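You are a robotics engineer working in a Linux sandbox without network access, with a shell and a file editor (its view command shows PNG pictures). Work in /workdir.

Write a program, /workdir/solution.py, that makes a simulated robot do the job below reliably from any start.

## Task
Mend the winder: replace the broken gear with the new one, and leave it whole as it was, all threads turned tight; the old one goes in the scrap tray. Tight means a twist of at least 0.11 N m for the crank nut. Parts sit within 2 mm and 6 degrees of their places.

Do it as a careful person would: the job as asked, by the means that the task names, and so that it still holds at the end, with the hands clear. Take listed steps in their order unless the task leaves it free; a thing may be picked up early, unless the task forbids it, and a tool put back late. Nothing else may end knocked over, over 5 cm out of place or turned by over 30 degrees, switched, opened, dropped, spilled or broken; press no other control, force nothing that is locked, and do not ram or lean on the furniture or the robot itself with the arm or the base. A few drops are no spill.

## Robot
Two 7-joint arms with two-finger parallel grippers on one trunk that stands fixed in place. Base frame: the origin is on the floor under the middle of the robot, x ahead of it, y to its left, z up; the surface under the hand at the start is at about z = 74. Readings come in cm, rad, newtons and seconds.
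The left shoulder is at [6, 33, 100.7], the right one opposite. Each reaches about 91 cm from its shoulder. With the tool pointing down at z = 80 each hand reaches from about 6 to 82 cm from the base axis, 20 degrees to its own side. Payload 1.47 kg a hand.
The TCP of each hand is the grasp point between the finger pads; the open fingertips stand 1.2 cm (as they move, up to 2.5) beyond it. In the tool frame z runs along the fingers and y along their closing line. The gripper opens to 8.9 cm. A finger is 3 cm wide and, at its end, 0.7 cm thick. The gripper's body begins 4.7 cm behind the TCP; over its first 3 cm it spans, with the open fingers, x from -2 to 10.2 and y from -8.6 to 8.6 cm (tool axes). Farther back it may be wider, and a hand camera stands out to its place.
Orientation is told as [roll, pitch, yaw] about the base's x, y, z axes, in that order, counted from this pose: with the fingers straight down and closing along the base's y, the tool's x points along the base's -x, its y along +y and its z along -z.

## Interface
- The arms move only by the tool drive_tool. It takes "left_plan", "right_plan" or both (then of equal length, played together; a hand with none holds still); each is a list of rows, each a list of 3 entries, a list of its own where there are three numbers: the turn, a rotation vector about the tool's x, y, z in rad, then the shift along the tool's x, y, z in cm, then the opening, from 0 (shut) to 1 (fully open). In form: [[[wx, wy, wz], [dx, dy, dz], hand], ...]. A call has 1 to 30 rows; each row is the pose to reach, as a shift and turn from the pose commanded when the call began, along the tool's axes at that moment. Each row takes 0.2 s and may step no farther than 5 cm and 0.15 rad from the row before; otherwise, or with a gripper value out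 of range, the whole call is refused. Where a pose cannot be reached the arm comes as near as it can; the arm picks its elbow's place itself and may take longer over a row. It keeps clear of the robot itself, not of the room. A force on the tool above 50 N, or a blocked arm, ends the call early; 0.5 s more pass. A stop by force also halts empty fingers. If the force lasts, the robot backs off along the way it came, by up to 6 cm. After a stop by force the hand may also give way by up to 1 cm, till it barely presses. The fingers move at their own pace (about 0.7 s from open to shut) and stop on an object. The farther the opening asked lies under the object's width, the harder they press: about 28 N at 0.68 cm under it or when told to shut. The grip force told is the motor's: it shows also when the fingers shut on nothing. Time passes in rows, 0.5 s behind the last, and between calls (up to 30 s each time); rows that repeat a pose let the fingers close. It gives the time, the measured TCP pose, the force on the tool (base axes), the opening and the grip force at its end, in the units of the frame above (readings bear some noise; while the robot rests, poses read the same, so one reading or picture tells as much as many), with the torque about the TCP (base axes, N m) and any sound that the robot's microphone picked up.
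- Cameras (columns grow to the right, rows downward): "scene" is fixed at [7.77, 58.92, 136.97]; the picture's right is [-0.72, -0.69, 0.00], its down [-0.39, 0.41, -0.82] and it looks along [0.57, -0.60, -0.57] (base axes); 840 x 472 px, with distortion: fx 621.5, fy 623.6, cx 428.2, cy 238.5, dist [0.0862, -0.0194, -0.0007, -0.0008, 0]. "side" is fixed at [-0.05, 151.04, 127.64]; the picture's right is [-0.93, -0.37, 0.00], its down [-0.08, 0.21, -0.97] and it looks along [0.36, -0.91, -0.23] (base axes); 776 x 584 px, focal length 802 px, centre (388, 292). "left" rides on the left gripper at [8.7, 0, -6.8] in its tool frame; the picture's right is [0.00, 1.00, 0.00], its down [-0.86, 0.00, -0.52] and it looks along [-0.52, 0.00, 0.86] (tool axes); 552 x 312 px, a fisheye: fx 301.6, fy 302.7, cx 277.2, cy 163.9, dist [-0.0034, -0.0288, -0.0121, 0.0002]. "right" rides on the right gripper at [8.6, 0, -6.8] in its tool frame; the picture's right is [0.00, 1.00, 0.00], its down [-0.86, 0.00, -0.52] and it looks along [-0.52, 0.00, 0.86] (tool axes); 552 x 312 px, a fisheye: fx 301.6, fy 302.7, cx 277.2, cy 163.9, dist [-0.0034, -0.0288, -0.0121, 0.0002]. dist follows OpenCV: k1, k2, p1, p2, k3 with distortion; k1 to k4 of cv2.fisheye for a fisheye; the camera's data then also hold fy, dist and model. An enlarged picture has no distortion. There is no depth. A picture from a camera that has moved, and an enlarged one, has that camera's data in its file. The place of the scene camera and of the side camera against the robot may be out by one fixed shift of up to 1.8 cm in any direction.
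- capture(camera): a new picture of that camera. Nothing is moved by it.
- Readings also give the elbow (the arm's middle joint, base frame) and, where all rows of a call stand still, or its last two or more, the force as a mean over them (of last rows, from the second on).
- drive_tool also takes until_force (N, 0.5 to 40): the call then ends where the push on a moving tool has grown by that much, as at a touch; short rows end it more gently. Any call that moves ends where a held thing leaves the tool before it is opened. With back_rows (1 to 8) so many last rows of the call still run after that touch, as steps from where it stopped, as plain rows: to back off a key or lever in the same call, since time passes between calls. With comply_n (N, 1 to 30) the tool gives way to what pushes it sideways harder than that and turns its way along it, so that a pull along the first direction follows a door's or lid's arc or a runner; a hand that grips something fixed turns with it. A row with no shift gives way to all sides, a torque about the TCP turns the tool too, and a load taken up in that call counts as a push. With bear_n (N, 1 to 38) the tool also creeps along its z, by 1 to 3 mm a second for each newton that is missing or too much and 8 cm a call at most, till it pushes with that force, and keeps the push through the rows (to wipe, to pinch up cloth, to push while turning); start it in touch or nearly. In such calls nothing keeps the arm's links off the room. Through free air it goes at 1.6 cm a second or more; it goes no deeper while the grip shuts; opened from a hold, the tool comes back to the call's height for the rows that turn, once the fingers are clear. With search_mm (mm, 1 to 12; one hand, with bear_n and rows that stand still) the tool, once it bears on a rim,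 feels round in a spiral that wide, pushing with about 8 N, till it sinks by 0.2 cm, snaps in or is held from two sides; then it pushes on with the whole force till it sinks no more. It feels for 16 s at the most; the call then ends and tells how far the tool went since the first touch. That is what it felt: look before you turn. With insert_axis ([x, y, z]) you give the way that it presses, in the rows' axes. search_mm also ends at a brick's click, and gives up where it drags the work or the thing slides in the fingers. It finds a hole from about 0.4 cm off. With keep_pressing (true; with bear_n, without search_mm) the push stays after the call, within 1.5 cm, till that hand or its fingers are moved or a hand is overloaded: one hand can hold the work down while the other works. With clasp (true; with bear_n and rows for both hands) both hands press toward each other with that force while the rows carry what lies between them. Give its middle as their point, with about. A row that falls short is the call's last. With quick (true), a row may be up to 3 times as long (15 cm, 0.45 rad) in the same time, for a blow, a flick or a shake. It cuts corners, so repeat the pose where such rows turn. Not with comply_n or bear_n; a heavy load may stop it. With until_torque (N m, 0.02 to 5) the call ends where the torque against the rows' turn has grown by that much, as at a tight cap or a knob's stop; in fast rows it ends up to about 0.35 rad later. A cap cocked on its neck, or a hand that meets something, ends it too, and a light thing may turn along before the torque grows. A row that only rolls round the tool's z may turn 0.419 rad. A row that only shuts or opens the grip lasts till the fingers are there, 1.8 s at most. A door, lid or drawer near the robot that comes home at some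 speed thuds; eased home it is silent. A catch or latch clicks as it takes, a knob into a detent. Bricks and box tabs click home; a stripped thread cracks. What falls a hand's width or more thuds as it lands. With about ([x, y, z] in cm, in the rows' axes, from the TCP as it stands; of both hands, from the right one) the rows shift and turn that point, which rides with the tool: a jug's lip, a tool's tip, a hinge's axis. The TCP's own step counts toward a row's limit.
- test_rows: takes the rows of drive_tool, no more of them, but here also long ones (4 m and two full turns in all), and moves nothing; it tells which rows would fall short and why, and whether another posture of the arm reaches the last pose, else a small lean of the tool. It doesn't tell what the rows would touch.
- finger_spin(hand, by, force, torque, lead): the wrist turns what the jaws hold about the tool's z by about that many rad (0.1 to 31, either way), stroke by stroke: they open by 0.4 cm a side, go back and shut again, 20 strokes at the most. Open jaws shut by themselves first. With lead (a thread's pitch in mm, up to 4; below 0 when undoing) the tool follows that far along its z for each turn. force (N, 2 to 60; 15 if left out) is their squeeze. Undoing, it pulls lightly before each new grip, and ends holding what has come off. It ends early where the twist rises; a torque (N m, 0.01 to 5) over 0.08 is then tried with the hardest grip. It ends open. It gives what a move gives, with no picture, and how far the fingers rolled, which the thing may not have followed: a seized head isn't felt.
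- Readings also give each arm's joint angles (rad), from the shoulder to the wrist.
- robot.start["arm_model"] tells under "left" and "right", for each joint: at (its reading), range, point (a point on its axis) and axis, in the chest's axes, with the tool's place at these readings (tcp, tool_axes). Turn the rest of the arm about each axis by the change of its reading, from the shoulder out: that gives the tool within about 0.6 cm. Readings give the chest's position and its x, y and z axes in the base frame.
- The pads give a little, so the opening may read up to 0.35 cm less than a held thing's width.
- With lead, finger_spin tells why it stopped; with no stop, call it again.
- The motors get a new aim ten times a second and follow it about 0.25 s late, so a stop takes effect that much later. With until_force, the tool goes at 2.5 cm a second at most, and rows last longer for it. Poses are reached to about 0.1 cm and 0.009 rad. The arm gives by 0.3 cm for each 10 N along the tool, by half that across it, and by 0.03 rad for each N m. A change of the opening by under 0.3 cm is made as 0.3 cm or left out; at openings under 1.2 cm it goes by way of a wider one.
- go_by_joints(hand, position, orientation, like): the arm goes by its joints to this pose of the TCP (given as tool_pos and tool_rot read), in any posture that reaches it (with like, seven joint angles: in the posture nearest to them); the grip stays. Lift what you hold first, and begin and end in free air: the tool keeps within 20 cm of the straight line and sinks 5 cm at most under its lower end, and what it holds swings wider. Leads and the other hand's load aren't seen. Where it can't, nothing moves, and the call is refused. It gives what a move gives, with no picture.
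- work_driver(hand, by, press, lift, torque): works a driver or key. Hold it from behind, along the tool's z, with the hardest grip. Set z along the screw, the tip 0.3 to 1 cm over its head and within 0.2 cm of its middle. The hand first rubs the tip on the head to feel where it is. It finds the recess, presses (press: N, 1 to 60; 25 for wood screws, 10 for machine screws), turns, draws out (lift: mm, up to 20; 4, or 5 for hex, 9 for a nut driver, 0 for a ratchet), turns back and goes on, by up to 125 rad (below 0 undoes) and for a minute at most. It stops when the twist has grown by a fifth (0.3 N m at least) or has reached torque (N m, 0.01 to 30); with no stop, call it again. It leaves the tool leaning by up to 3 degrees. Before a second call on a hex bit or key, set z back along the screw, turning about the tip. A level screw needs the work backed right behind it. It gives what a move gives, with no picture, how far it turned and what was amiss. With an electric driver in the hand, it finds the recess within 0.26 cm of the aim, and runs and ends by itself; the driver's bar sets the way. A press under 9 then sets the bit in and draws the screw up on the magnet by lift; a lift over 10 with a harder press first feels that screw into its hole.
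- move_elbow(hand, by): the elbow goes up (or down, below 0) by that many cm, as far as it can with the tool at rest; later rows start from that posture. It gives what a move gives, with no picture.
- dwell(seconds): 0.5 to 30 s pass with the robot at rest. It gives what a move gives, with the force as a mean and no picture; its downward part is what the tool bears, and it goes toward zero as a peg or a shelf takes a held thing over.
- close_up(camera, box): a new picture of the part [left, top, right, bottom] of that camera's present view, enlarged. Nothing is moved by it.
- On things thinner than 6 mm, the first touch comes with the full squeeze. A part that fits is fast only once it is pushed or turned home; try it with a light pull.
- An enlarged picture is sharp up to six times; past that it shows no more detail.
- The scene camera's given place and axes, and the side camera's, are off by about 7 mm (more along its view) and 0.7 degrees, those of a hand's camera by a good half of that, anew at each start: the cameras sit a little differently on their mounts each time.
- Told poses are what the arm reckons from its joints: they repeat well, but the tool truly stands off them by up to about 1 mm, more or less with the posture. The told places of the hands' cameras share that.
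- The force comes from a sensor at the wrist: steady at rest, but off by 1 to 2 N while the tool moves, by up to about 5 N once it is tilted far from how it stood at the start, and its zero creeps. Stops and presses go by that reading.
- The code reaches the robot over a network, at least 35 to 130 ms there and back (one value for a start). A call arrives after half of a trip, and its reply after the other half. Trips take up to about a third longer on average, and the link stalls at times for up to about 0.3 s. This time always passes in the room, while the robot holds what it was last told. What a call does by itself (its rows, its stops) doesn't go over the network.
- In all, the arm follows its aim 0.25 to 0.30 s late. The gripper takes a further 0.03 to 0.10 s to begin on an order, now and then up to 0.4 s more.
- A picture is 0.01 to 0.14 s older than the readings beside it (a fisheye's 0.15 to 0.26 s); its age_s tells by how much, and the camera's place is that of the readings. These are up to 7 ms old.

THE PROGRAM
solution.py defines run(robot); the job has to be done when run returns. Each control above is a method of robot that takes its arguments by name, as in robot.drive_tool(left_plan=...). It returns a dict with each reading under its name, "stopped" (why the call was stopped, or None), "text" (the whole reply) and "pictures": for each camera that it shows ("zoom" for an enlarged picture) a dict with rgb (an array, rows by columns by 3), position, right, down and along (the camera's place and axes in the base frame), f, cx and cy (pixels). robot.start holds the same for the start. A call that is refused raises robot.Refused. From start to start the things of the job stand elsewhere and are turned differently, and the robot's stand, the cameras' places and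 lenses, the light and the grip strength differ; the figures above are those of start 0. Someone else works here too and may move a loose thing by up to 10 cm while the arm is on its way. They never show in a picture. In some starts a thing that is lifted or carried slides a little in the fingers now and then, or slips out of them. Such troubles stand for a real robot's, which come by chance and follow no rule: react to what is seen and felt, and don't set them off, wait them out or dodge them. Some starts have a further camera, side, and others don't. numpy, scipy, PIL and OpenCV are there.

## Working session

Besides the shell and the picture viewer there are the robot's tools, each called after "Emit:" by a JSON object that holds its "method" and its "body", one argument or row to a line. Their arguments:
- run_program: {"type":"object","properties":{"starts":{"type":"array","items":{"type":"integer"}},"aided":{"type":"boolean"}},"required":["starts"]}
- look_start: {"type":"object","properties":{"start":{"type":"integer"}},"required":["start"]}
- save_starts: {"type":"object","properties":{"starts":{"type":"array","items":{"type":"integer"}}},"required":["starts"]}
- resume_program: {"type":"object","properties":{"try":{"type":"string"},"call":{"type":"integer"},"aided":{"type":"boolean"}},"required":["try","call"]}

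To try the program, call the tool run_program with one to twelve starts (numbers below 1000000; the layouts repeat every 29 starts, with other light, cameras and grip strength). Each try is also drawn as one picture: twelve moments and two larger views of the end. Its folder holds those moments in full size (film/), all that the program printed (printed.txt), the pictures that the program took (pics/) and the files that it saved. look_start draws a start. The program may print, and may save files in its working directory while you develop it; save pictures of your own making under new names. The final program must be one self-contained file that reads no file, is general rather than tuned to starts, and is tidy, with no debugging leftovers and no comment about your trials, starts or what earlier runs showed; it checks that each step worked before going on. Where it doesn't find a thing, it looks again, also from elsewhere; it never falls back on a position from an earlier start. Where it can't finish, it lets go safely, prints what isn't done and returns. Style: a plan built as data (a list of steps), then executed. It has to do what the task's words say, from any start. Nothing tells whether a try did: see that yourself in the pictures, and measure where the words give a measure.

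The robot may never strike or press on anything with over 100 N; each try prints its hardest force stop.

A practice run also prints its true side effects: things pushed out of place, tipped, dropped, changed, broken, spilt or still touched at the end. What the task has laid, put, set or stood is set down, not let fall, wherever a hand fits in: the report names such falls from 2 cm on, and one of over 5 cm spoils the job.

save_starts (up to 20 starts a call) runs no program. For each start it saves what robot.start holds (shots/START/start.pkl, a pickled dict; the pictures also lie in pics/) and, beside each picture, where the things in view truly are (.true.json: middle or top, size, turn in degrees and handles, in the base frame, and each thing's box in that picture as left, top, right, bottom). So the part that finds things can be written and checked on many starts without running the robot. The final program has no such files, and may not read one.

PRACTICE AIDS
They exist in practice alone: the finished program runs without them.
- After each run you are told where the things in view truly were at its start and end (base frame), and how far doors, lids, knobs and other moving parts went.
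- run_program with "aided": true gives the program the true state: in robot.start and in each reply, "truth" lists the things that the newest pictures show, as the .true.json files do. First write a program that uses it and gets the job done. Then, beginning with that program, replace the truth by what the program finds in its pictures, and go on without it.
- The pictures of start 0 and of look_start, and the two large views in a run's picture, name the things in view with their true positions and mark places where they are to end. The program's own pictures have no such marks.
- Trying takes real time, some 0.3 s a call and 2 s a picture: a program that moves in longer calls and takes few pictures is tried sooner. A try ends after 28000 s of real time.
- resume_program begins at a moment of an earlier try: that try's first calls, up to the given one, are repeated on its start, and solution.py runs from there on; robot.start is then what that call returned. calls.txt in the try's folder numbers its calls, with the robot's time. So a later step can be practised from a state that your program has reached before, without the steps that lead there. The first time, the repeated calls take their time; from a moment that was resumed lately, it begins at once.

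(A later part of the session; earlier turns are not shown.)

```bash
cd /workdir; python3 -c "
import json,glob,pickle
for s in range(29):
    T={}
    for f in glob.glob(f'shots/{s}/pics/*.true.json'):
        for t in json.load(open(f))['things']:
            if 'centre' in t: T[t['name']]=t
    d=pickle.load(open(f'shots/{s}/start.pkl','rb'))
    print(s, list(d['pictures']), d['left_tool_pos'], d['right_tool_pos'], d['left_tool_rot'], d['chest position'], d['pictures']['scene']['position'])
    for n,t in sorted(T.items()): print('    ',n,t['centre'],t['size'],t['yaw'],t['tilt'],t['foot_top_z'])
" | head -250; python3 -c "import cv2,scipy,numpy;print(cv2.__version__,scipy.__version__,numpy.__version__)"; python3 -c "import matplotlib" ; which gcc g++
```

```text
0 ['scene', 'right', 'left', 'side'] [45.63, 37.4, 106.65] [45.85, -6.4, 101.56] [-0.002, -0.002, 0.002] [0.01, -0.01, 100.67] [  7.77  58.92 136.97]
     broken gear [57.9, 14.2, 78.3] [8.4, 8.4, 3.3] -119.0 0 [76.7, 80.0]
     crank nut [57.9, 14.2, 80.9] [2.2, 2.2, 1.4] -119.0 0 [80.2, 81.6]
     gear guard [59.8, 17.5, 78.8] [17.2, 9.6, 1.8] -119.0 0 [77.9, 79.7]
     new gear [64.1, -11.7, 76.4] [8.4, 8.4, 3.3] -112.0 0 [74.8, 78.1]
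     scrap tray [52.2, -2.5, 75.8] [11.6, 11.2, 2.0] -94.0 0 [74.8, 76.8]
     winder base [60.4, 18.5, 80.1] [20.6, 10.8, 10.6] -119.0 0 [74.8, 85.4]
     winder crank [57.0, 12.6, 80.7] [6.2, 2.8, 4.2] -119.0 4 [78.4, 83.0]
     winder parts board [58.9, 18.3, 74.4] [66.0, 24.0, 0.8] -94.0 0 [74.0, 74.8]
     winding cone [62.6, 22.5, 83.3] [7.2, 7.2, 9.5] -119.0 0 [78.6, 88.1]
1 ['scene', 'right', 'left', 'side'] [38.55, 25.52, 105.63] [45.45, -8.68, 104.91] [0.004, 0.0, -0.002] [-0.01, -0.0, 100.71] [ 24.41  64.91 139.28]
     broken gear [63.5, 15.0, 78.3] [8.4, 8.4, 3.3] -93.0 0 [76.7, 80.0]
     crank nut [63.5, 15.0, 80.9] [2.2, 2.2, 1.4] -93.0 0 [80.2, 81.6]
     gear guard [63.7, 18.8, 78.8] [17.2, 9.6, 1.8] -93.0 0 [77.9, 79.7]
     new gear [71.1, -14.5, 76.4] [8.4, 8.4, 3.3] 44.0 10 [73.8, 78.9]
     scrap tray [52.7, -1.8, 75.8] [11.6, 11.2, 2.0] -81.0 0 [74.8, 76.8]
     winder base [63.8, 19.9, 80.1] [20.6, 10.8, 10.6] -93.0 0 [74.8, 85.4]
     winder crank [63.4, 13.2, 80.7] [6.2, 2.8, 4.2] -93.0 4 [78.4, 82.9]
     winder parts board [59.4, 18.7, 74.4] [66.0, 24.0, 0.8] -90.0 0 [74.0, 74.8]
     winding cone [64.0, 24.6, 83.3] [7.2, 7.2, 9.5] -93.0 0 [78.6, 88.1]
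2 ['scene', 'right', 'left', 'side'] [45.18, 45.61, 107.02] [46.21, -2.34, 100.22] [0.0, -0.003, -0.003] [0.01, 0.01, 100.7] [ 85.95 -27.57 152.  ]
     broken gear [55.0, 15.2, 78.3] [8.4, 8.4, 3.3] -91.0 0 [76.7, 80.0]
     cedar ring [58.0, 73.0, 74.8] [3.8, 3.6, 1.7] 90.0 0 [74.0, 75.7]
     crank nut [55.0, 15.2, 80.9] [2.2, 2.2, 1.4] -91.0 0 [80.2, 81.6]
     gear guard [55.1, 19.0, 78.8] [17.2, 9.6, 1.8] -91.0 0 [77.9, 79.7]
     lavender soap [57.0, 65.0, 75.0] [5.0, 3.2, 2.0] -95.0 0 [74.0, 76.0]
     new gear [69.5, -6.9, 76.4] [8.4, 8.4, 3.3] 95.0 0 [74.8, 78.1]
     scrap tray [56.0, 0.2, 75.8] [11.6, 11.2, 2.0] -19.0 0 [74.8, 76.8]
     winder base [55.1, 20.1, 80.1] [20.6, 10.8, 10.6] -91.0 0 [74.8, 85.4]
     winder crank [55.0, 13.4, 80.7] [6.2, 2.8, 4.2] -91.0 4 [78.4, 83.0]
     winder parts board [58.3, 11.6, 74.4] [66.0, 24.0, 0.8] -89.0 0 [74.0, 74.8]
     winding cone [55.2, 24.8, 83.3] [7.2, 7.2, 9.5] -91.0 0 [78.6, 88.1]
3 ['scene', 'right', 'left', 'side'] [41.77, 19.86, 104.77] [37.43, -11.6, 108.77] [-0.002, 0.0, 0.002] [0.01, -0.0, 100.7] [ 13.17 -58.84 133.5 ]
     broken gear [59.9, 7.6, 78.3] [8.4, 8.4, 3.3] -68.0 0 [76.7, 80.0]
     crank nut [59.9, 7.6, 80.9] [2.2, 2.2, 1.4] -68.0 0 [80.2, 81.6]
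     gear guard [58.5, 11.1, 78.8] [17.2, 9.6, 1.8] -68.0 0 [77.9, 79.7]
     new gear [63.3, -22.7, 76.4] [8.4, 8.4, 3.3] -25.0 0 [74.8, 78.1]
     scrap tray [51.2, -14.0, 75.8] [11.6, 11.2, 2.0] -94.0 0 [74.8, 76.8]
     winder base [58.0, 12.2, 80.1] [20.6, 10.8, 10.6] -68.0 0 [74.8, 85.4]
     winder crank [60.6, 5.9, 80.7] [6.2, 2.8, 4.2] -68.0 4 [78.4, 83.0]
     winder parts board [58.1, 6.7, 74.4] [66.0, 24.0, 0.8] -94.0 0 [74.0, 74.8]
     winding cone [56.3, 16.5, 83.3] [7.2, 7.2, 9.5] -68.0 0 [78.6, 88.1]
4 ['scene', 'right', 'left', 'side'] [39.08, 24.91, 109.99] [45.24, -9.76, 103.01] [0.0, -0.002, 0.0] [0.03, 0.0, 100.71] [ 23.29 -63.1  143.03]
     broken gear [63.1, 5.7, 78.3] [8.4, 8.4, 3.3] -75.0 0 [76.7, 80.0]
     crank nut [63.1, 5.7, 80.9] [2.2, 2.2, 1.4] -75.0 0 [80.2, 81.6]
     gear guard [62.1, 9.4, 78.8] [17.2, 9.6, 1.8] -75.0 0 [77.9, 79.7]
     new gear [70.9, -32.3, 76.4] [8.4, 8.4, 3.3] -132.0 0 [74.8, 78.1]
     scrap tray [65.9, -14.9, 75.8] [11.6, 11.2, 2.0] -140.0 0 [74.8, 76.8]
     spindle pinion [60.6, 15.0, 78.3] [3.4, 3.4, 3.3] -75.0 0 [76.7, 80.0]
     winder base [61.8, 10.5, 80.1] [20.6, 10.8, 10.6] -75.0 0 [74.8, 85.4]
     winder crank [63.5, 3.9, 80.7] [6.2, 2.8, 4.2] -75.0 4 [78.4, 83.0]
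     winder parts board [63.4, -3.7, 74.4] [66.0, 24.0, 0.8] -90.0 0 [74.0, 74.8]
     winding cone [60.6, 15.0, 83.3] [7.2, 7.2, 9.5] -75.0 0 [78.6, 88.1]
5 ['scene', 'right', 'left', 'side'] [42.19, 19.08, 107.15] [42.28, -18.86, 107.16] [0.004, 0.0, 0.001] [-0.02, -0.01, 100.71] [ 12.32  82.48 152.73]
     broken gear [54.3, 1.2, 78.3] [8.4, 8.4, 3.3] -102.0 0 [76.7, 80.0]
     crank nut [54.3, 1.2, 80.9] [2.2, 2.2, 1.4] -102.0 0 [80.2, 81.6]
     gear guard [55.0, 4.9, 78.8] [17.2, 9.6, 1.8] -102.0 0 [77.9, 79.7]
     new gear [65.8, -27.8, 76.4] [8.4, 8.4, 3.3] -23.0 0 [74.8, 78.1]
     scrap tray [52.0, -25.5, 75.8] [11.6, 11.2, 2.0] 166.0 0 [74.8, 76.8]
     winder base [55.3, 6.0, 80.1] [20.6, 10.8, 10.6] -102.0 0 [74.8, 85.4]
     winder crank [53.9, -0.6, 80.7] [6.2, 2.8, 4.2] -102.0 4 [78.4, 83.0]
     winder parts board [58.0, -0.4, 74.4] [66.0, 24.0, 0.8] -94.0 0 [74.0, 74.8]
     winding cone [56.2, 10.6, 83.3] [7.2, 7.2, 9.5] -102.0 0 [78.6, 88.1]
6 ['scene', 'right', 'left', 'side'] [47.25, 24.92, 101.34] [37.43, -11.41, 107.04] [0.002, 0.0, 0.002] [-0.01, 0.02, 100.7] [ 21.87 -59.22 132.74]
     broken gear [57.6, 5.5, 78.3] [8.4, 8.4, 3.3] -102.0 0 [76.7, 80.0]
     crank nut [57.6, 5.5, 80.9] [2.2, 2.2, 1.4] -102.0 0 [80.2, 81.6]
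     gear guard [58.4, 9.2, 78.8] [17.2, 9.6, 1.8] -102.0 0 [77.9, 79.7]
     new gear [67.0, -15.4, 76.4] [8.4, 8.4, 3.3] -51.0 0 [74.8, 78.1]
     scrap tray [51.3, -11.7, 75.8] [11.6, 11.2, 2.0] -94.0 0 [74.8, 76.8]
     spindle pinion [59.6, 14.9, 78.3] [3.4, 3.4, 3.3] -102.0 0 [76.7, 80.0]
     winder base [58.6, 10.3, 80.1] [20.6, 10.8, 10.6] -102.0 0 [74.8, 85.4]
     winder crank [57.2, 3.7, 80.7] [6.2, 2.8, 4.2] -102.0 4 [78.4, 82.9]
     winder leaflet [85.8, 14.4, 87.3] [42.0, 19.3, 26.5] -87.0 0 [74.0, 100.5]
     winder parts board [58.1, 9.0, 74.4] [66.0, 24.0, 0.8] -94.0 0 [74.0, 74.8]
     winding cone [59.6, 14.9, 83.3] [7.2, 7.2, 9.5] -102.0 0 [78.6, 88.1]
7 ['scene', 'right', 'left', 'side'] [47.21, 24.99, 99.51] [46.26, -16.07, 103.51] [0.0, 0.0, 0.001] [0.0, -0.0, 100.68] [ 43.4  -61.95 143.32]
     broken gear [61.3, 0.9, 78.3] [8.4, 8.4, 3.3] -100.0 0 [76.7, 80.0]
     crank nut [61.3, 0.9, 80.9] [2.2, 2.2, 1.4] -100.0 0 [80.2, 81.6]
     gear guard [61.9, 4.7, 78.8] [17.2, 9.6, 1.8] -100.0 0 [77.9, 79.7]
     lavender soap [57.0, 55.0, 75.0] [5.0, 3.2, 2.0] -95.0 0 [74.0, 76.0]
     new gear [69.8, -21.7, 76.4] [8.4, 8.4, 3.3] 96.0 0 [74.8, 78.1]
     scrap tray [50.7, -18.0, 75.8] [11.6, 11.2, 2.0] -154.0 0 [74.8, 76.8]
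     winder base [62.1, 5.8, 80.1] [20.6, 10.8, 10.6] -100.0 0 [74.8, 85.4]
     winder crank [61.0, -0.9, 80.7] [6.2, 2.8, 4.2] -100.0 4 [78.4, 83.0]
     winder parts board [59.1, 0.3, 74.4] [66.0, 24.0, 0.8] -93.0 0 [74.0, 74.8]
     winding cone [62.8, 10.4, 83.3] [7.2, 7.2, 9.5] -100.0 0 [78.6, 88.1]
8 ['scene', 'right', 'left', 'side'] [43.82, 33.61, 103.95] [50.42, -0.24, 100.24] [0.0, 0.0, -0.004] [0.01, -0.0, 100.7] [  8.28  65.11 135.82]
     broken gear [53.8, 18.2, 78.3] [8.4, 8.4, 3.3] -108.0 0 [76.7, 80.0]
     crank nut [53.8, 18.2, 80.9] [2.2, 2.2, 1.4] -108.0 0 [80.2, 81.6]
     gear guard [55.0, 21.8, 78.8] [17.2, 9.6, 1.8] -108.0 0 [77.9, 79.7]
     new gear [70.1, -9.5, 76.4] [8.4, 8.4, 3.3] 33.0 0 [74.8, 78.1]
     scrap tray [54.1, 4.1, 75.8] [11.6, 11.2, 2.0] -177.0 0 [74.8, 76.8]
     winder base [55.4, 22.8, 80.1] [20.6, 10.8, 10.6] -108.0 0 [74.8, 85.4]
     winder crank [53.3, 16.5, 80.7] [6.2, 2.8, 4.2] -108.0 4 [78.4, 82.9]
     winder parts board [57.7, 17.7, 74.4] [66.0, 24.0, 0.8] -85.0 0 [74.0, 74.8]
     winding cone [56.9, 27.3, 83.3] [7.2, 7.2, 9.5] -108.0 0 [78.6, 88.1]
9 ['scene', 'right', 'left', 'side'] [40.63, 22.2, 103.03] [43.94, -14.47, 104.1] [-0.002, 0.0, 0.0] [-0.0, -0.01, 100.7] [ 27.14 -89.24 152.52]
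     broken gear [58.7, 6.7, 78.3] [8.4, 8.4, 3.3] -66.0 0 [76.7, 80.0]
     crank nut [58.7, 6.7, 80.9] [2.2, 2.2, 1.4] -66.0 0 [80.2, 81.6]
     gear guard [57.1, 10.2, 78.8] [17.2, 9.6, 1.8] -66.0 0 [77.9, 79.7]
     new gear [64.2, -15.6, 76.4] [8.4, 8.4, 3.3] -19.0 0 [74.8, 78.1]
     scrap tray [50.7, -15.2, 75.8] [11.6, 11.2, 2.0] -96.0 0 [74.8, 76.8]
     spindle pinion [54.8, 15.5, 78.3] [3.4, 3.4, 3.3] -66.0 0 [76.7, 80.0]
     winder base [56.7, 11.2, 80.1] [20.6, 10.8, 10.6] -66.0 0 [74.8, 85.4]
     winder crank [59.4, 5.0, 80.7] [6.2, 2.8, 4.2] -66.0 4 [78.4, 83.0]
     winder parts board [58.1, 5.3, 74.4] [66.0, 24.0, 0.8] -96.0 0 [74.0, 74.8]
     winding cone [54.8, 15.5, 83.3] [7.2, 7.2, 9.5] -66.0 0 [78.6, 88.1]
10 ['scene', 'right', 'left', 'side'] [44.29, 34.75, 103.91] [51.14, -3.39, 104.46] [0.0, 0.002, -0.002] [-0.01, 0.01, 100.72] [ 15.35 -55.57 134.33]
     broken gear [61.3, 16.8, 78.3] [8.4, 8.4, 3.3] -102.0 0 [76.7, 80.0]
     crank nut [61.3, 16.8, 80.9] [2.2, 2.2, 1.4] -102.0 0 [80.2, 81.6]
     gear guard [62.1, 20.5, 78.8] [17.2, 9.6, 1.8] -102.0 0 [77.9, 79.7]
     new gear [72.0, -24.9, 76.2] [8.4, 8.4, 3.3] 159.0 8 [73.8, 78.6]
     scrap tray [60.4, -3.8, 75.8] [11.6, 11.2, 2.0] -2.0 0 [74.8, 76.8]
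     winder base [62.4, 21.6, 80.1] [20.6, 10.8, 10.6] -102.0 0 [74.8, 85.4]
     winder crank [61.0, 15.0, 80.7] [6.2, 2.8, 4.2] -102.0 4 [78.4, 83.0]
     winder parts board [63.0, 9.6, 74.4] [66.0, 24.0, 0.8] -89.0 0 [74.0, 74.8]
     winding cone [63.3, 26.2, 83.3] [7.2, 7.2, 9.5] -102.0 0 [78.6, 88.1]
11 ['scene', 'right', 'left', 'side'] [37.05, 27.72, 108.03] [39.04, -3.11, 107.94] [-0.002, 0.0, 0.002] [-0.01, -0.01, 100.7] [ 17.02 -51.13 140.63]
     broken gear [60.1, 17.1, 78.3] [8.4, 8.4, 3.3] -70.0 0 [76.7, 80.0]
     crank nut [60.1, 17.1, 80.9] [2.2, 2.2, 1.4] -70.0 0 [80.2, 81.6]
     gear guard [58.8, 20.7, 78.8] [17.2, 9.6, 1.8] -70.0 0 [77.9, 79.7]
     new gear [65.3, -18.9, 76.4] [8.4, 8.4, 3.3] 59.0 0 [74.8, 78.1]
     scrap tray [51.9, 0.9, 75.8] [11.6, 11.2, 2.0] 72.0 0 [74.8, 76.8]
     spindle pinion [56.8, 26.2, 78.3] [3.4, 3.4, 3.3] -70.0 0 [76.7, 80.0]
     winder base [58.4, 21.8, 80.1] [20.6, 10.8, 10.6] -70.0 0 [74.8, 85.4]
     winder crank [60.7, 15.4, 80.7] [6.2, 2.8, 4.2] -70.0 4 [78.4, 83.0]
     winder parts board [58.5, 12.4, 74.4] [66.0, 24.0, 0.8] -86.0 0 [74.0, 74.8]
     winding cone [56.8, 26.2, 83.3] [7.2, 7.2, 9.5] -70.0 0 [78.6, 88.1]
12 ['scene', 'right', 'left', 'side'] [35.97, 15.38, 108.57] [37.51, -11.23, 109.41] [-0.002, 0.0, -0.002] [0.01, 0.02, 100.68] [ 37.16 -50.16 157.  ]
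     broken gear [58.2, 4.9, 78.3] [8.4, 8.4, 3.3] -119.0 0 [76.7, 80.0]
     crank nut [58.2, 4.9, 80.9] [2.2, 2.2, 1.4] -119.0 0 [80.2, 81.6]
     gear guard [60.0, 8.2, 78.8] [17.2, 9.6, 1.8] -119.0 0 [77.9, 79.7]
     new gear [66.0, -27.6, 76.4] [8.4, 8.4, 3.3] -26.0 0 [74.8, 78.1]
     scrap tray [51.3, -11.2, 75.8] [11.6, 11.2, 2.0] 81.0 0 [74.8, 76.8]
     winder base [60.6, 9.2, 80.1] [20.6, 10.8, 10.6] -119.0 0 [74.8, 85.4]
     winder crank [57.3, 3.3, 80.7] [6.2, 2.8, 4.2] -119.0 4 [78.4, 83.0]
     winder parts board [57.8, 1.2, 74.4] [66.0, 24.0, 0.8] -96.0 0 [74.0, 74.8]
     winding cone [62.8, 13.3, 83.3] [7.2, 7.2, 9.5] -119.0 0 [78.6, 88.1]
13 ['scene', 'right', 'left', 'side'] [45.92, 27.32, 102.17] [44.48, -12.66, 105.94] [0.0, 0.0, 0.0] [0.0, -0.01, 100.7] [ 44.88 -66.55 142.05]
     broken gear [65.3, 1.4, 78.3] [8.4, 8.4, 3.3] -113.0 0 [76.7, 80.0]
     crank nut [65.3, 1.4, 80.9] [2.2, 2.2, 1.4] -113.0 0 [80.2, 81.6]
     gear guard [66.8, 4.9, 78.8] [17.2, 9.6, 1.8] -113.0 0 [77.9, 79.7]
     lavender soap [67.0, 55.0, 75.0] [5.0, 3.2, 2.0] -95.0 0 [74.0, 76.0]
     new gear [79.5, -29.4, 76.4] [8.4, 8.4, 3.3] -99.0 0 [74.8, 78.1]
     scrap tray [66.2, -16.0, 75.8] [11.6, 11.2, 2.0] 65.0 0 [74.8, 76.8]
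     winder base [67.2, 5.9, 80.1] [20.6, 10.8, 10.6] -113.0 0 [74.8, 85.4]
     winder crank [64.6, -0.3, 80.7] [6.2, 2.8, 4.2] -113.0 4 [78.4, 82.9]
     winder parts board [69.1, -4.9, 74.4] [66.0, 24.0, 0.8] -85.0 0 [74.0, 74.8]
     winding cone [69.0, 10.2, 83.3] [7.2, 7.2, 9.5] -113.0 0 [78.6, 88.1]
14 ['scene', 'right', 'left', 'side'] [50.24, 39.87, 104.88] [45.86, -6.23, 100.19] [0.0, -0.002, 0.004] [-0.0, 0.0, 100.7] [  5.18  55.02 144.36]
     broken gear [62.4, 17.6, 78.3] [8.4, 8.4, 3.3] -91.0 0 [76.7, 80.0]
     crank nut [62.4, 17.6, 80.9] [2.2, 2.2, 1.4] -91.0 0 [80.2, 81.6]
     gear guard [62.5, 21.4, 78.8] [17.2, 9.6, 1.8] -91.0 0 [77.9, 79.7]
     lavender soap [57.0, 70.0, 75.0] [5.0, 3.2, 2.0] -95.0 0 [74.0, 76.0]
     new gear [68.2, -4.4, 76.4] [8.4, 8.4, 3.3] 9.0 0 [74.8, 78.1]
     scrap tray [49.2, 0.9, 75.8] [11.6, 11.2, 2.0] -164.0 0 [74.8, 76.8]
     winder base [62.6, 22.6, 80.1] [20.6, 10.8, 10.6] -91.0 0 [74.8, 85.4]
     winder crank [62.4, 15.8, 80.7] [6.2, 2.8, 4.2] -91.0 4 [78.4, 83.0]
     winder parts board [58.4, 13.0, 74.4] [66.0, 24.0, 0.8] -93.0 0 [74.0, 74.8]
     winding cone [62.7, 27.2, 83.3] [7.2, 7.2, 9.5] -91.0 0 [78.6, 88.1]
15 ['scene', 'right', 'left', 'side'] [40.43, 22.63, 108.11] [44.44, -12.96, 105.6] [0.002, -0.002, 0.0] [0.01, -0.01, 100.7] [ 38.55 -64.11 134.22]
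     broken gear [61.4, 2.9, 78.3] [8.4, 8.4, 3.3] -101.0 0 [76.7, 80.0]
     crank nut [61.4, 2.9, 80.9] [2.2, 2.2, 1.4] -101.0 0 [80.2, 81.6]
     gear guard [62.1, 6.6, 78.8] [17.2, 9.6, 1.8] -101.0 0 [77.9, 79.7]
     new gear [73.1, -19.8, 76.4] [8.4, 8.4, 3.3] 50.0 0 [74.8, 78.1]
     scrap tray [59.0, -16.8, 75.8] [11.6, 11.2, 2.0] -86.0 0 [74.8, 76.8]
     winder base [62.4, 7.7, 80.1] [20.6, 10.8, 10.6] -101.0 0 [74.8, 85.4]
     winder crank [61.1, 1.1, 80.7] [6.2, 2.8, 4.2] -101.0 4 [78.4, 82.9]
     winder parts board [63.0, 4.7, 74.4] [66.0, 24.0, 0.8] -86.0 0 [74.0, 74.8]
     winding cone [63.3, 12.3, 83.3] [7.2, 7.2, 9.5] -101.0 0 [78.6, 88.1]
16 ['scene', 'right', 'left', 'side'] [43.39, 40.07, 101.28] [46.25, 0.82, 98.98] [0.0, 0.0, 0.0] [0.01, -0.01, 100.69] [ 36.57 -52.27 141.26]
     broken gear [59.2, 25.1, 78.3] [8.4, 8.4, 3.3] -103.0 0 [76.7, 80.0]
     crank nut [59.2, 25.1, 80.9] [2.2, 2.2, 1.4] -103.0 0 [80.2, 81.6]
     gear guard [60.1, 28.8, 78.8] [17.2, 9.6, 1.8] -103.0 0 [77.9, 79.7]
     lavender soap [57.0, 70.0, 75.0] [5.0, 3.2, 2.0] -95.0 0 [74.0, 76.0]
     new gear [66.8, -10.8, 76.4] [8.4, 8.4, 3.3] -20.0 0 [74.8, 78.1]
     scrap tray [49.8, 8.3, 75.8] [11.6, 11.2, 2.0] 65.0 0 [74.8, 76.8]
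     winder base [60.3, 29.9, 80.1] [20.6, 10.8, 10.6] -103.0 0 [74.8, 85.4]
     winder crank [58.8, 23.3, 80.7] [6.2, 2.8, 4.2] -103.0 4 [78.4, 83.0]
     winder parts board [58.0, 17.2, 74.4] [66.0, 24.0, 0.8] -93.0 0 [74.0, 74.8]
     winding cone [61.4, 34.4, 83.3] [7.2, 7.2, 9.5] -103.0 0 [78.6, 88.1]
17 ['scene', 'right', 'left', 'side'] [55.87, 34.73, 104.17] [45.58, -8.0, 99.26] [0.002, -0.002, 0.001] [-0.0, 0.02, 100.7] [ 48.38 -50.36 154.17]
     broken gear [71.0, 10.5, 78.3] [8.4, 8.4, 3.3] -73.0 0 [76.7, 80.0]
     crank nut [71.0, 10.5, 80.9] [2.2, 2.2, 1.4] -73.0 0 [80.2, 81.6]
     gear guard [69.9, 14.1, 78.8] [17.2, 9.6, 1.8] -73.0 0 [77.9, 79.7]
     lavender soap [67.0, 65.0, 75.0] [5.0, 3.2, 2.0] -95.0 0 [74.0, 76.0]
     new gear [77.5, -22.9, 76.4] [8.4, 8.4, 3.3] 14.0 0 [74.8, 78.1]
     scrap tray [62.1, -13.5, 75.8] [11.6, 11.2, 2.0] -94.0 0 [74.8, 76.8]
     winder base [69.6, 15.2, 80.1] [20.6, 10.8, 10.6] -73.0 0 [74.8, 85.4]
     winder crank [71.5, 8.8, 80.7] [6.2, 2.8, 4.2] -73.0 4 [78.4, 83.0]
     winder parts board [69.0, 7.2, 74.4] [66.0, 24.0, 0.8] -94.0 0 [74.0, 74.8]
     winding cone [68.3, 19.7, 83.3] [7.2, 7.2, 9.5] -73.0 0 [78.6, 88.1]
18 ['scene', 'right', 'left', 'side'] [39.56, 24.02, 104.01] [44.55, -12.55, 102.44] [0.002, -0.002, -0.002] [0.0, -0.01, 100.71] [ 33.86  54.13 148.69]
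     broken gear [59.3, 10.8, 78.3] [8.4, 8.4, 3.3] -101.0 0 [76.7, 80.0]
     crank nut [59.3, 10.8, 80.9] [2.2, 2.2, 1.4] -101.0 0 [80.2, 81.6]
     gear guard [60.0, 14.5, 78.8] [17.2, 9.6, 1.8] -101.0 0 [77.9, 79.7]
     new gear [67.3, -15.5, 76.4] [8.4, 8.4, 3.3] 10.0 0 [74.8, 78.1]
     scrap tray [49.9, -6.4, 75.8] [11.6, 11.2, 2.0] 135.0 0 [74.8, 76.8]
     winder base [60.2, 15.7, 80.1] [20.6, 10.8, 10.6] -101.0 0 [74.8, 85.4]
     winder crank [58.9, 9.0, 80.7] [6.2, 2.8, 4.2] -101.0 4 [78.4, 83.0]
     winder parts board [57.6, 7.3, 74.4] [66.0, 24.0, 0.8] -94.0 0 [74.0, 74.8]
     winding cone [61.2, 20.2, 83.3] [7.2, 7.2, 9.5] -101.0 0 [78.6, 88.1]
19 ['scene', 'right', 'left', 'side'] [42.33, 18.82, 104.37] [42.89, -17.3, 101.09] [0.0, 0.0, 0.0] [0.0, -0.0, 100.68] [ 35.45 -69.14 133.95]
     broken gear [61.3, 4.6, 78.3] [8.4, 8.4, 3.3] -65.0 0 [76.7, 80.0]
     crank nut [61.3, 4.6, 80.9] [2.2, 2.2, 1.4] -65.0 0 [80.2, 81.6]
     gear guard [59.8, 8.1, 78.8] [17.2, 9.6, 1.8] -65.0 0 [77.9, 79.7]
     new gear [65.4, -22.1, 76.4] [8.4, 8.4, 3.3] -40.0 0 [74.8, 78.1]
     scrap tray [51.6, -15.1, 75.8] [11.6, 11.2, 2.0] -94.0 0 [74.8, 76.8]
     spindle pinion [57.3, 13.4, 78.3] [3.4, 3.4, 3.3] -65.0 0 [76.7, 80.0]
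     winder base [59.3, 9.1, 80.1] [20.6, 10.8, 10.6] -65.0 0 [74.8, 85.4]
     winder crank [62.1, 3.0, 80.7] [6.2, 2.8, 4.2] -65.0 4 [78.4, 82.9]
     winder parts board [58.4, 5.7, 74.4] [66.0, 24.0, 0.8] -94.0 0 [74.0, 74.8]
     winding cone [57.3, 13.4, 83.3] [7.2, 7.2, 9.5] -65.0 0 [78.6, 88.1]
20 ['scene', 'right', 'left', 'side'] [40.63, 22.2, 109.26] [44.83, -11.5, 105.84] [0.0, 0.002, 0.002] [-0.01, -0.01, 100.71] [ 23.62 -80.04 158.41]
     broken gear [65.3, 6.9, 78.3] [8.4, 8.4, 3.3] -85.0 0 [76.7, 80.0]
     crank nut [65.3, 6.9, 80.9] [2.2, 2.2, 1.4] -85.0 0 [80.2, 81.6]
     gear guard [65.0, 10.7, 78.8] [17.2, 9.6, 1.8] -85.0 0 [77.9, 79.7]
     new gear [75.9, -13.5, 76.4] [8.4, 8.4, 3.3] 77.0 0 [74.8, 78.1]
     scrap tray [61.4, -8.7, 75.8] [11.6, 11.2, 2.0] -170.0 0 [74.8, 76.8]
     winder base [64.9, 11.8, 80.1] [20.6, 10.8, 10.6] -85.0 0 [74.8, 85.4]
     winder crank [65.5, 5.1, 80.7] [6.2, 2.8, 4.2] -85.0 4 [78.4, 82.9]
     winder parts board [65.0, 14.2, 74.4] [66.0, 24.0, 0.8] -91.0 0 [74.0, 74.8]
     winding cone [64.4, 16.4, 83.3] [7.2, 7.2, 9.5] -85.0 0 [78.6, 88.1]
21 ['scene', 'right', 'left', 'side'] [35.04, 30.31, 109.93] [38.9, -4.41, 107.72] [0.005, 0.003, 0.002] [-0.01, 0.01, 100.7] [ 20.35  92.18 162.69]
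     broken gear [62.2, 17.2, 78.3] [8.4, 8.4, 3.3] -99.0 0 [76.7, 80.0]
     crank nut [62.2, 17.2, 80.9] [2.2, 2.2, 1.4] -99.0 0 [80.2, 81.6]
     gear guard [62.8, 21.0, 78.8] [17.2, 9.6, 1.8] -99.0 0 [77.9, 79.7]
     new gear [73.9, -17.6, 76.4] [8.4, 8.4, 3.3] -13.0 0 [74.8, 78.1]
     scrap tray [63.0, 0.3, 75.8] [11.6, 11.2, 2.0] -4.0 0 [74.8, 76.8]
     winder base [63.0, 22.1, 80.1] [20.6, 10.8, 10.6] -99.0 0 [74.8, 85.4]
     winder crank [62.0, 15.4, 80.7] [6.2, 2.8, 4.2] -99.0 4 [78.4, 83.0]
     winder parts board [62.7, 12.6, 74.4] [66.0, 24.0, 0.8] -90.0 0 [74.0, 74.8]
     winding cone [63.7, 26.7, 83.3] [7.2, 7.2, 9.5] -99.0 0 [78.6, 88.1]
22 ['scene', 'right', 'left', 'side'] [42.61, 18.18, 102.29] [43.76, -15.11, 102.68] [0.0, -0.001, 0.002] [0.02, -0.0, 100.72] [ 42.61  65.14 137.43]
     broken gear [63.2, 5.1, 78.3] [8.4, 8.4, 3.3] -103.0 0 [76.7, 80.0]
     crank nut [63.2, 5.1, 80.9] [2.2, 2.2, 1.4] -103.0 0 [80.2, 81.6]
     gear guard [64.1, 8.8, 78.8] [17.2, 9.6, 1.8] -103.0 0 [77.9, 79.7]
     new gear [68.6, -23.2, 76.4] [8.4, 8.4, 3.3] 152.0 0 [74.8, 78.1]
     scrap tray [55.0, -13.7, 75.8] [11.6, 11.2, 2.0] -97.0 0 [74.8, 76.8]
     winder base [64.3, 9.9, 80.1] [20.6, 10.8, 10.6] -103.0 0 [74.8, 85.4]
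     winder crank [62.8, 3.4, 80.7] [6.2, 2.8, 4.2] -103.0 4 [78.4, 83.0]
     winder parts board [62.9, 6.7, 74.4] [66.0, 24.0, 0.8] -97.0 0 [74.0, 74.8]
     winding cone [65.4, 14.5, 83.3] [7.2, 7.2, 9.5] -103.0 0 [78.6, 88.1]
23 ['scene', 'right', 'left', 'side'] [45.92, 44.71, 100.92] [48.19, -10.6, 100.42] [0.0, 0.0, 0.002] [0.01, -0.01, 100.69] [ 85.14 -26.48 156.6 ]
     broken gear [60.3, 15.8, 78.3] [8.4, 8.4, 3.3] -80.0 0 [76.7, 80.0]
     cedar ring [58.0, 73.0, 74.8] [3.8, 3.6, 1.7] 90.0 0 [74.0, 75.7]
     crank nut [60.3, 15.8, 80.9] [2.2, 2.2, 1.4] -80.0 0 [80.2, 81.6]
     folded jumper [41.0, 81.3, 75.8] [18.4, 18.3, 2.6] -91.0 0 [74.4, 77.2]
     gear guard [59.7, 19.5, 78.8] [17.2, 9.6, 1.8] -80.0 0 [77.9, 79.7]
     lavender soap [57.0, 65.0, 75.0] [5.0, 3.2, 2.0] -95.0 0 [74.0, 76.0]
4.12.0 1.16.1 2.3.5Exception ignored on flushing sys.stdout:
BrokenPipeError: [Errno 32] Broken pipe
Traceback (most recent call last):
  File "<string>", line 1, in <module>
    import matplotlib
ModuleNotFoundError: No module named 'matplotlib'
which: no gcc in (/usr/local/sbin:/usr/local/bin:/usr/sbin:/usr/bin:/sbin:/bin)
which: no g++ in (/usr/local/sbin:/usr/local/bin:/usr/sbin:/usr/bin:/sbin:/bin)
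```

```bash
cd /workdir; mkdir -p dev; cat > solution.py <<'EOF'
import numpy as np, cv2, pickle
from scipy.spatial.transform import Rotation as Rot
R0=np.diag([-1.,1,-1])
def save(r,name):
    for c,p in r['pictures'].items():
        cv2.imwrite(f'{name}_{c}.png',p['rgb'][...,::-1])
        print(name,c,{k:(v.shape if k=='rgb' else v) for k,v in p.items()})
def run(robot):
    print([a for a in dir(robot) if not a.startswith('_')])
    r=robot.close_up(camera='side',box=[120,220,330,420]); save(r,'leaf'); print(r.keys()); print(r['text'])
    r=robot.close_up(camera='side',box=[280,300,420,410]); save(r,'wside')
    r=robot.close_up(camera='scene',box=[270,250,450,390]); save(r,'wscene')
    r=robot.close_up(camera='scene',box=[430,210,560,340]); save(r,'tray')
    r=robot.close_up(camera='right',box=[360,130,520,270]); save(r,'wr')
    r=robot.close_up(camera='right',box=[200,170,290,250]); save(r,'gr')
    # tilt the left hand so that its camera looks at the sheet
    rows=[[[0,0.08*i,0],[0,-1.5*i,0],1] for i in range(1,11)]
    print(robot.test_rows(left_plan=rows)['text'])
    r=robot.drive_tool(left_plan=rows); print(r['text']); print(r.keys()); save(r,'tilt')
EOF
```

```text
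(no output)
```

Emit:
{"method": "run_program", "body": {
  "starts": [0],
  "aided": true
}}

```text
start 0: the program ran to its end; ended at 3 s after 8 calls; force stops 0; side effects: none; picture: runs/003_start0/film.png
truly, at the start (base frame, cm): winder base middle [60.4, 18.5, 80.1], turned -119.0 degrees; new gear middle [64.1, -11.7, 76.4], turned -112.0 degrees; gear guard middle [59.8, 17.5, 78.8], turned -119.0 degrees; winder crank middle [57.0, 12.6, 80.7], turned -119.0 degrees; winding cone middle [62.6, 22.5, 83.3], turned -119.0 degrees; crank nut middle [57.9, 14.2, 80.9], turned -119.0 degrees; broken gear middle [57.9, 14.2, 78.3], turned -119.0 degrees; scrap tray top [52.2, -2.5, 75.2], turned -4.0 degrees; scrap tray middle [52.2, -2.5, 75.8], turned -94.0 degrees; winder parts board middle [58.9, 18.3, 74.4], turned -94.0 degrees
truly, at the end (base frame, cm): winder base middle [60.4, 18.5, 80.1], turned -119.0 degrees; new gear middle [64.1, -11.7, 76.4], turned -112.0 degrees; gear guard middle [59.8, 17.5, 78.8], turned -119.0 degrees; winder crank middle [57.0, 12.6, 80.7], turned -119.0 degrees; winding cone middle [62.6, 22.5, 83.3], turned -119.0 degrees; crank nut middle [57.9, 14.2, 80.9], turned -119.0 degrees; broken gear middle [57.9, 14.2, 78.3], turned -119.0 degrees; scrap tray top [52.2, -2.5, 75.2], turned -4.0 degrees; scrap tray middle [52.2, -2.5, 75.8], turned -94.0 degrees; winder parts board middle [58.9, 18.3, 74.4], turned -94.0 degrees
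5104e+02,  1.2764e+02]), 'right': array([-0.9302, -0.3671,  0.    ]), 'down': array([-0.0834,  0.2113, -0.9738]), 'along': array([ 0.3575, -0.9058, -0.2272]), 'f': 4259.3, 'cx': 589.7, 'cy': -42.5, 'age_s': 0.038, 'rgb': (584, 776, 3)}
wscene zoom {'position': array([  7.77,  58.92, 136.97]), 'right': array([-0.7216, -0.6923,  0.    ]), 'down': array([-0.3914,  0.408 , -0.8248]), 'along': array([ 0.571 , -0.5952, -0.5654]), 'f': 2124.0, 'cx': 651.5, 'cy': -39.2, 'age_s': 0.034, 'rgb': (475, 840, 3)}
tray zoom {'position': array([  7.77,  58.92, 136.97]), 'right': array([-0.7216, -0.6923,  0.    ]), 'down': array([-0.3914,  0.408 , -0.8248]), 'along': array([ 0.571 , -0.5952, -0.5654]), 'f': 2280.6, 'cx': 175.5, 'cy': 104.0, 'age_s': 0.047, 'rgb': (475, 840, 3)}
wr zoom {'position': array([ 37.25,  -6.51, 108.28]), 'right': array([-2.3e-03,  1.0e+00, -4.0e-04]), 'down': array([0.8552, 0.0021, 0.5182]), 'along': array([ 0.5182,  0.0009, -0.8552]), 'f': 626.2, 'cx': -177.3, 'cy': 164.2, 'age_s': 0.184, 'rgb': (552, 552, 3)}
gr zoom {'position': array([ 37.25,  -6.51, 108.28]), 'right': array([-2.2e-03,  1.0e+00, -3.0e-04]), 'down': array([0.8552, 0.0021, 0.5182]), 'along': array([ 0.5182,  0.0009, -0.8552]), 'f': 1762.5, 'cx': 474.6, 'cy': -5.7, 'age_s': 0.154, 'rgb': (552, 552, 3)}
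every row is in reach
t: 3.2
left_tool_pos: [45.62, 22.44, 106.65]
left_tool_rot: [-0.004, 0.798, 0.0]
left_ft_force: [0.5, -0.5, -0.2]
left_torque: [0.07, 0.12, -0.03]
left_opening: 8.88
left_grasp_force: 0.1
left_joint angles: [-2.281, -0.82, 1.852, 1.115, 0.571, 2.466, 2.838]
left_elbow: [24.39, 19.3, 119.6]
right_tool_pos: [45.84, -6.4, 101.56]
right_tool_rot: [0.0, -0.002, 0.002]
right_ft_force: [0.0, 0.2, 0.0]
right_torque: [-0.02, 0.0, -0.01]
right_opening: 8.88
right_grasp_force: 0.0
right_joint angles: [0.503, 0.003, 0.086, 1.895, -0.002, 1.241, -2.553]
right_elbow: [10.5, -30.01, 130.01]
left joints allow a turn about the tool's z of: [6.283, -0.524]
chest position: [0.01, -0.01, 100.67]
chest axes: [[1.0, -0.0001, 0.0], [0.0001, 1.0, 0.0], [0.0, 0.0, 1.0]]
dict_keys(['stopped', 'text', 't', 'left_tool_pos', 'left_tool_rot', 'left_ft_force', 'left_torque', 'left_opening', 'left_grasp_force', 'left_joint angles', 'left_elbow', 'right_tool_pos', 'right_tool_rot', 'right_ft_force', 'right_torque', 'right_opening', 'right_grasp_force', 'right_joint angles', 'right_elbow', "left joints allow a turn about the tool's z of", 'chest position', 'chest axes', 'truth', 'pictures'])
```

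```bash
cd /workdir; find runs/003_start0 | head -60; cat runs/003_start0/calls.txt; head -c 3000 runs/003_start0/printed.txt
```

```text
runs/003_start0
runs/003_start0/film
runs/003_start0/film/01_0s.png
runs/003_start0/film/03_0s.png
runs/003_start0/film/11_3s.png
runs/003_start0/film/07_3s.png
runs/003_start0/film/10_3s.png
runs/003_start0/film/06_3s.png
runs/003_start0/film/02_0s.png
runs/003_start0/film/09_3s.png
runs/003_start0/film/00_0s.png
runs/003_start0/film/04_0s.png
runs/003_start0/film/08_3s.png
runs/003_start0/film/05_0s.png
runs/003_start0/calls.txt
runs/003_start0/solution.py
runs/003_start0/gr_zoom.png
runs/003_start0/wr_zoom.png
runs/003_start0/printed.txt
runs/003_start0/wside_zoom.png
runs/003_start0/tray_zoom.png
runs/003_start0/leaf_zoom.png
runs/003_start0/pics
runs/003_start0/pics/004_zoom.png
runs/003_start0/pics/000_scene.png
runs/003_start0/pics/003_zoom.json
runs/003_start0/pics/005_zoom.png
runs/003_start0/pics/000_left.json
runs/003_start0/pics/000_left.png
runs/003_start0/pics/002_zoom.json
runs/003_start0/pics/000_scene.json
runs/003_start0/pics/000_right.png
runs/003_start0/pics/001_zoom.png
runs/003_start0/pics/001_zoom.json
runs/003_start0/pics/006_zoom.json
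runs/003_start0/pics/006_zoom.png
runs/003_start0/pics/004_zoom.json
runs/003_start0/pics/000_side.json
runs/003_start0/pics/003_zoom.png
runs/003_start0/pics/002_zoom.png
runs/003_start0/pics/005_zoom.json
runs/003_start0/pics/000_right.json
runs/003_start0/pics/000_side.png
runs/003_start0/wscene_zoom.png
runs/003_start0/film.png
1 0.1 s close_up
2 0.2 s close_up
3 0.3 s close_up
4 0.3 s close_up
5 0.5 s close_up
6 0.5 s close_up
7 0.6 s test_rows
8 3.2 s drive_tool
['Refused', 'start']
leaf zoom {'position': array([-5.0000e-02,  1.5104e+02,  1.2764e+02]), 'right': array([-0.9302, -0.3671,  0.    ]), 'down': array([-0.0834,  0.2113, -0.9738]), 'along': array([ 0.3575, -0.9058, -0.2272]), 'f': 2342.6, 'cx': 864.0, 'cy': 210.2, 'age_s': 0.038, 'rgb': (584, 776, 3)}
dict_keys(['stopped', 'text', '2.92 times; it has an f, cx and cy of its own', 'truth', 'pictures'])
2.92 times; it has an f, cx and cy of its own
wside zoom {'position': array([-5.0000e-02,  1.5104e+02,  1.2764e+02]), 'right': array([-0.9302, -0.3671,  0.    ]), 'down': array([-0.0834,  0.2113, -0.9738]), 'along': array([ 0.3575, -0.9058, -0.2272]), 'f': 4259.3, 'cx': 589.7, 'cy': -42.5, 'age_s': 0.038, 'rgb': (584, 776, 3)}
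wscene zoom {'position': array([  7.77,  58.92, 136.97]), 'right': array([-0.7216, -0.6923,  0.    ]), 'down': array([-0.3914,  0.408 , -0.8248]), 'along': array([ 0.571 , -0.5952, -0.5654]), 'f': 2124.0, 'cx': 651.5, 'cy': -39.2, 'age_s': 0.034, 'rgb': (475, 840, 3)}
tray zoom {'position': array([  7.77,  58.92, 136.97]), 'right': array([-0.7216, -0.6923,  0.    ]), 'down': array([-0.3914,  0.408 , -0.8248]), 'along': array([ 0.571 , -0.5952, -0.5654]), 'f': 2280.6, 'cx': 175.5, 'cy': 104.0, 'age_s': 0.047, 'rgb': (475, 840, 3)}
wr zoom {'position': array([ 37.25,  -6.51, 108.28]), 'right': array([-2.3e-03,  1.0e+00, -4.0e-04]), 'down': array([0.8552, 0.0021, 0.5182]), 'along': array([ 0.5182,  0.0009, -0.8552]), 'f': 626.2, 'cx': -177.3, 'cy': 164.2, 'age_s': 0.184, 'rgb': (552, 552, 3)}
gr zoom {'position': array([ 37.25,  -6.51, 108.28]), 'right': array([-2.2e-03,  1.0e+00, -3.0e-04]), 'down': array([0.8552, 0.0021, 0.5182]), 'along': array([ 0.5182,  0.0009, -0.8552]), 'f': 1762.5, 'cx': 474.6, 'cy': -5.7, 'age_s': 0.154, 'rgb': (552, 552, 3)}
every row is in reach
t: 3.2
left_tool_pos: [45.62, 22.44, 106.65]
left_tool_rot: [-0.004, 0.798, 0.0]
left_ft_force: [0.5, -0.5, -0.2]
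left_torque: [0.07, 0.12, -0.03]
left_opening: 8.88
left_grasp_force: 0.1
left_joint angles: [-2.281, -0.82, 1.852, 1.115, 0.571, 2.466, 2.838]
left_elbow: [24.39, 19.3, 119.6]
right_tool_pos: [45.84, -6.4, 101.56]
right_tool_rot: [0.0, -0.002, 0.002]
right_ft_force: [0.0, 0.2, 0.0]
right_torque: [-0.02, 0.0, -0.01]
right_opening: 8.88
right_grasp_force: 0.0
right_joint angles: [0.503, 0.003, 0.086, 1.895, -0.002, 1.241, -2.553]
right_elbow: [10.5, -30.01, 130.01]
left joints allow a turn about the tool's z of: [6.283, -0.524]
chest position: [0.01, -0.01, 100.67]
chest axes: [[1.0, -0.0001, 0.0], [0.0001, 1.0, 0.0], [0.0, 0.0, 1.0]]
dict_keys(['stopped', 'text', 't', 'left_tool_pos', 'left_tool_rot', 'left_ft_force', 'left_torque', 'left_opening', 'left_grasp_force', 'left_joint angles', 'left_elbow', 'right_tool_pos', 'right_tool_rot', 'right_ft_force', 'right_torque', 'right_opening', 'right_grasp_force', 'right_joint angles', 'right_elbow', "left joints allow a turn about the tool's z of", 'chest position', 'chest axes', 'truth', 'pictures'])
```

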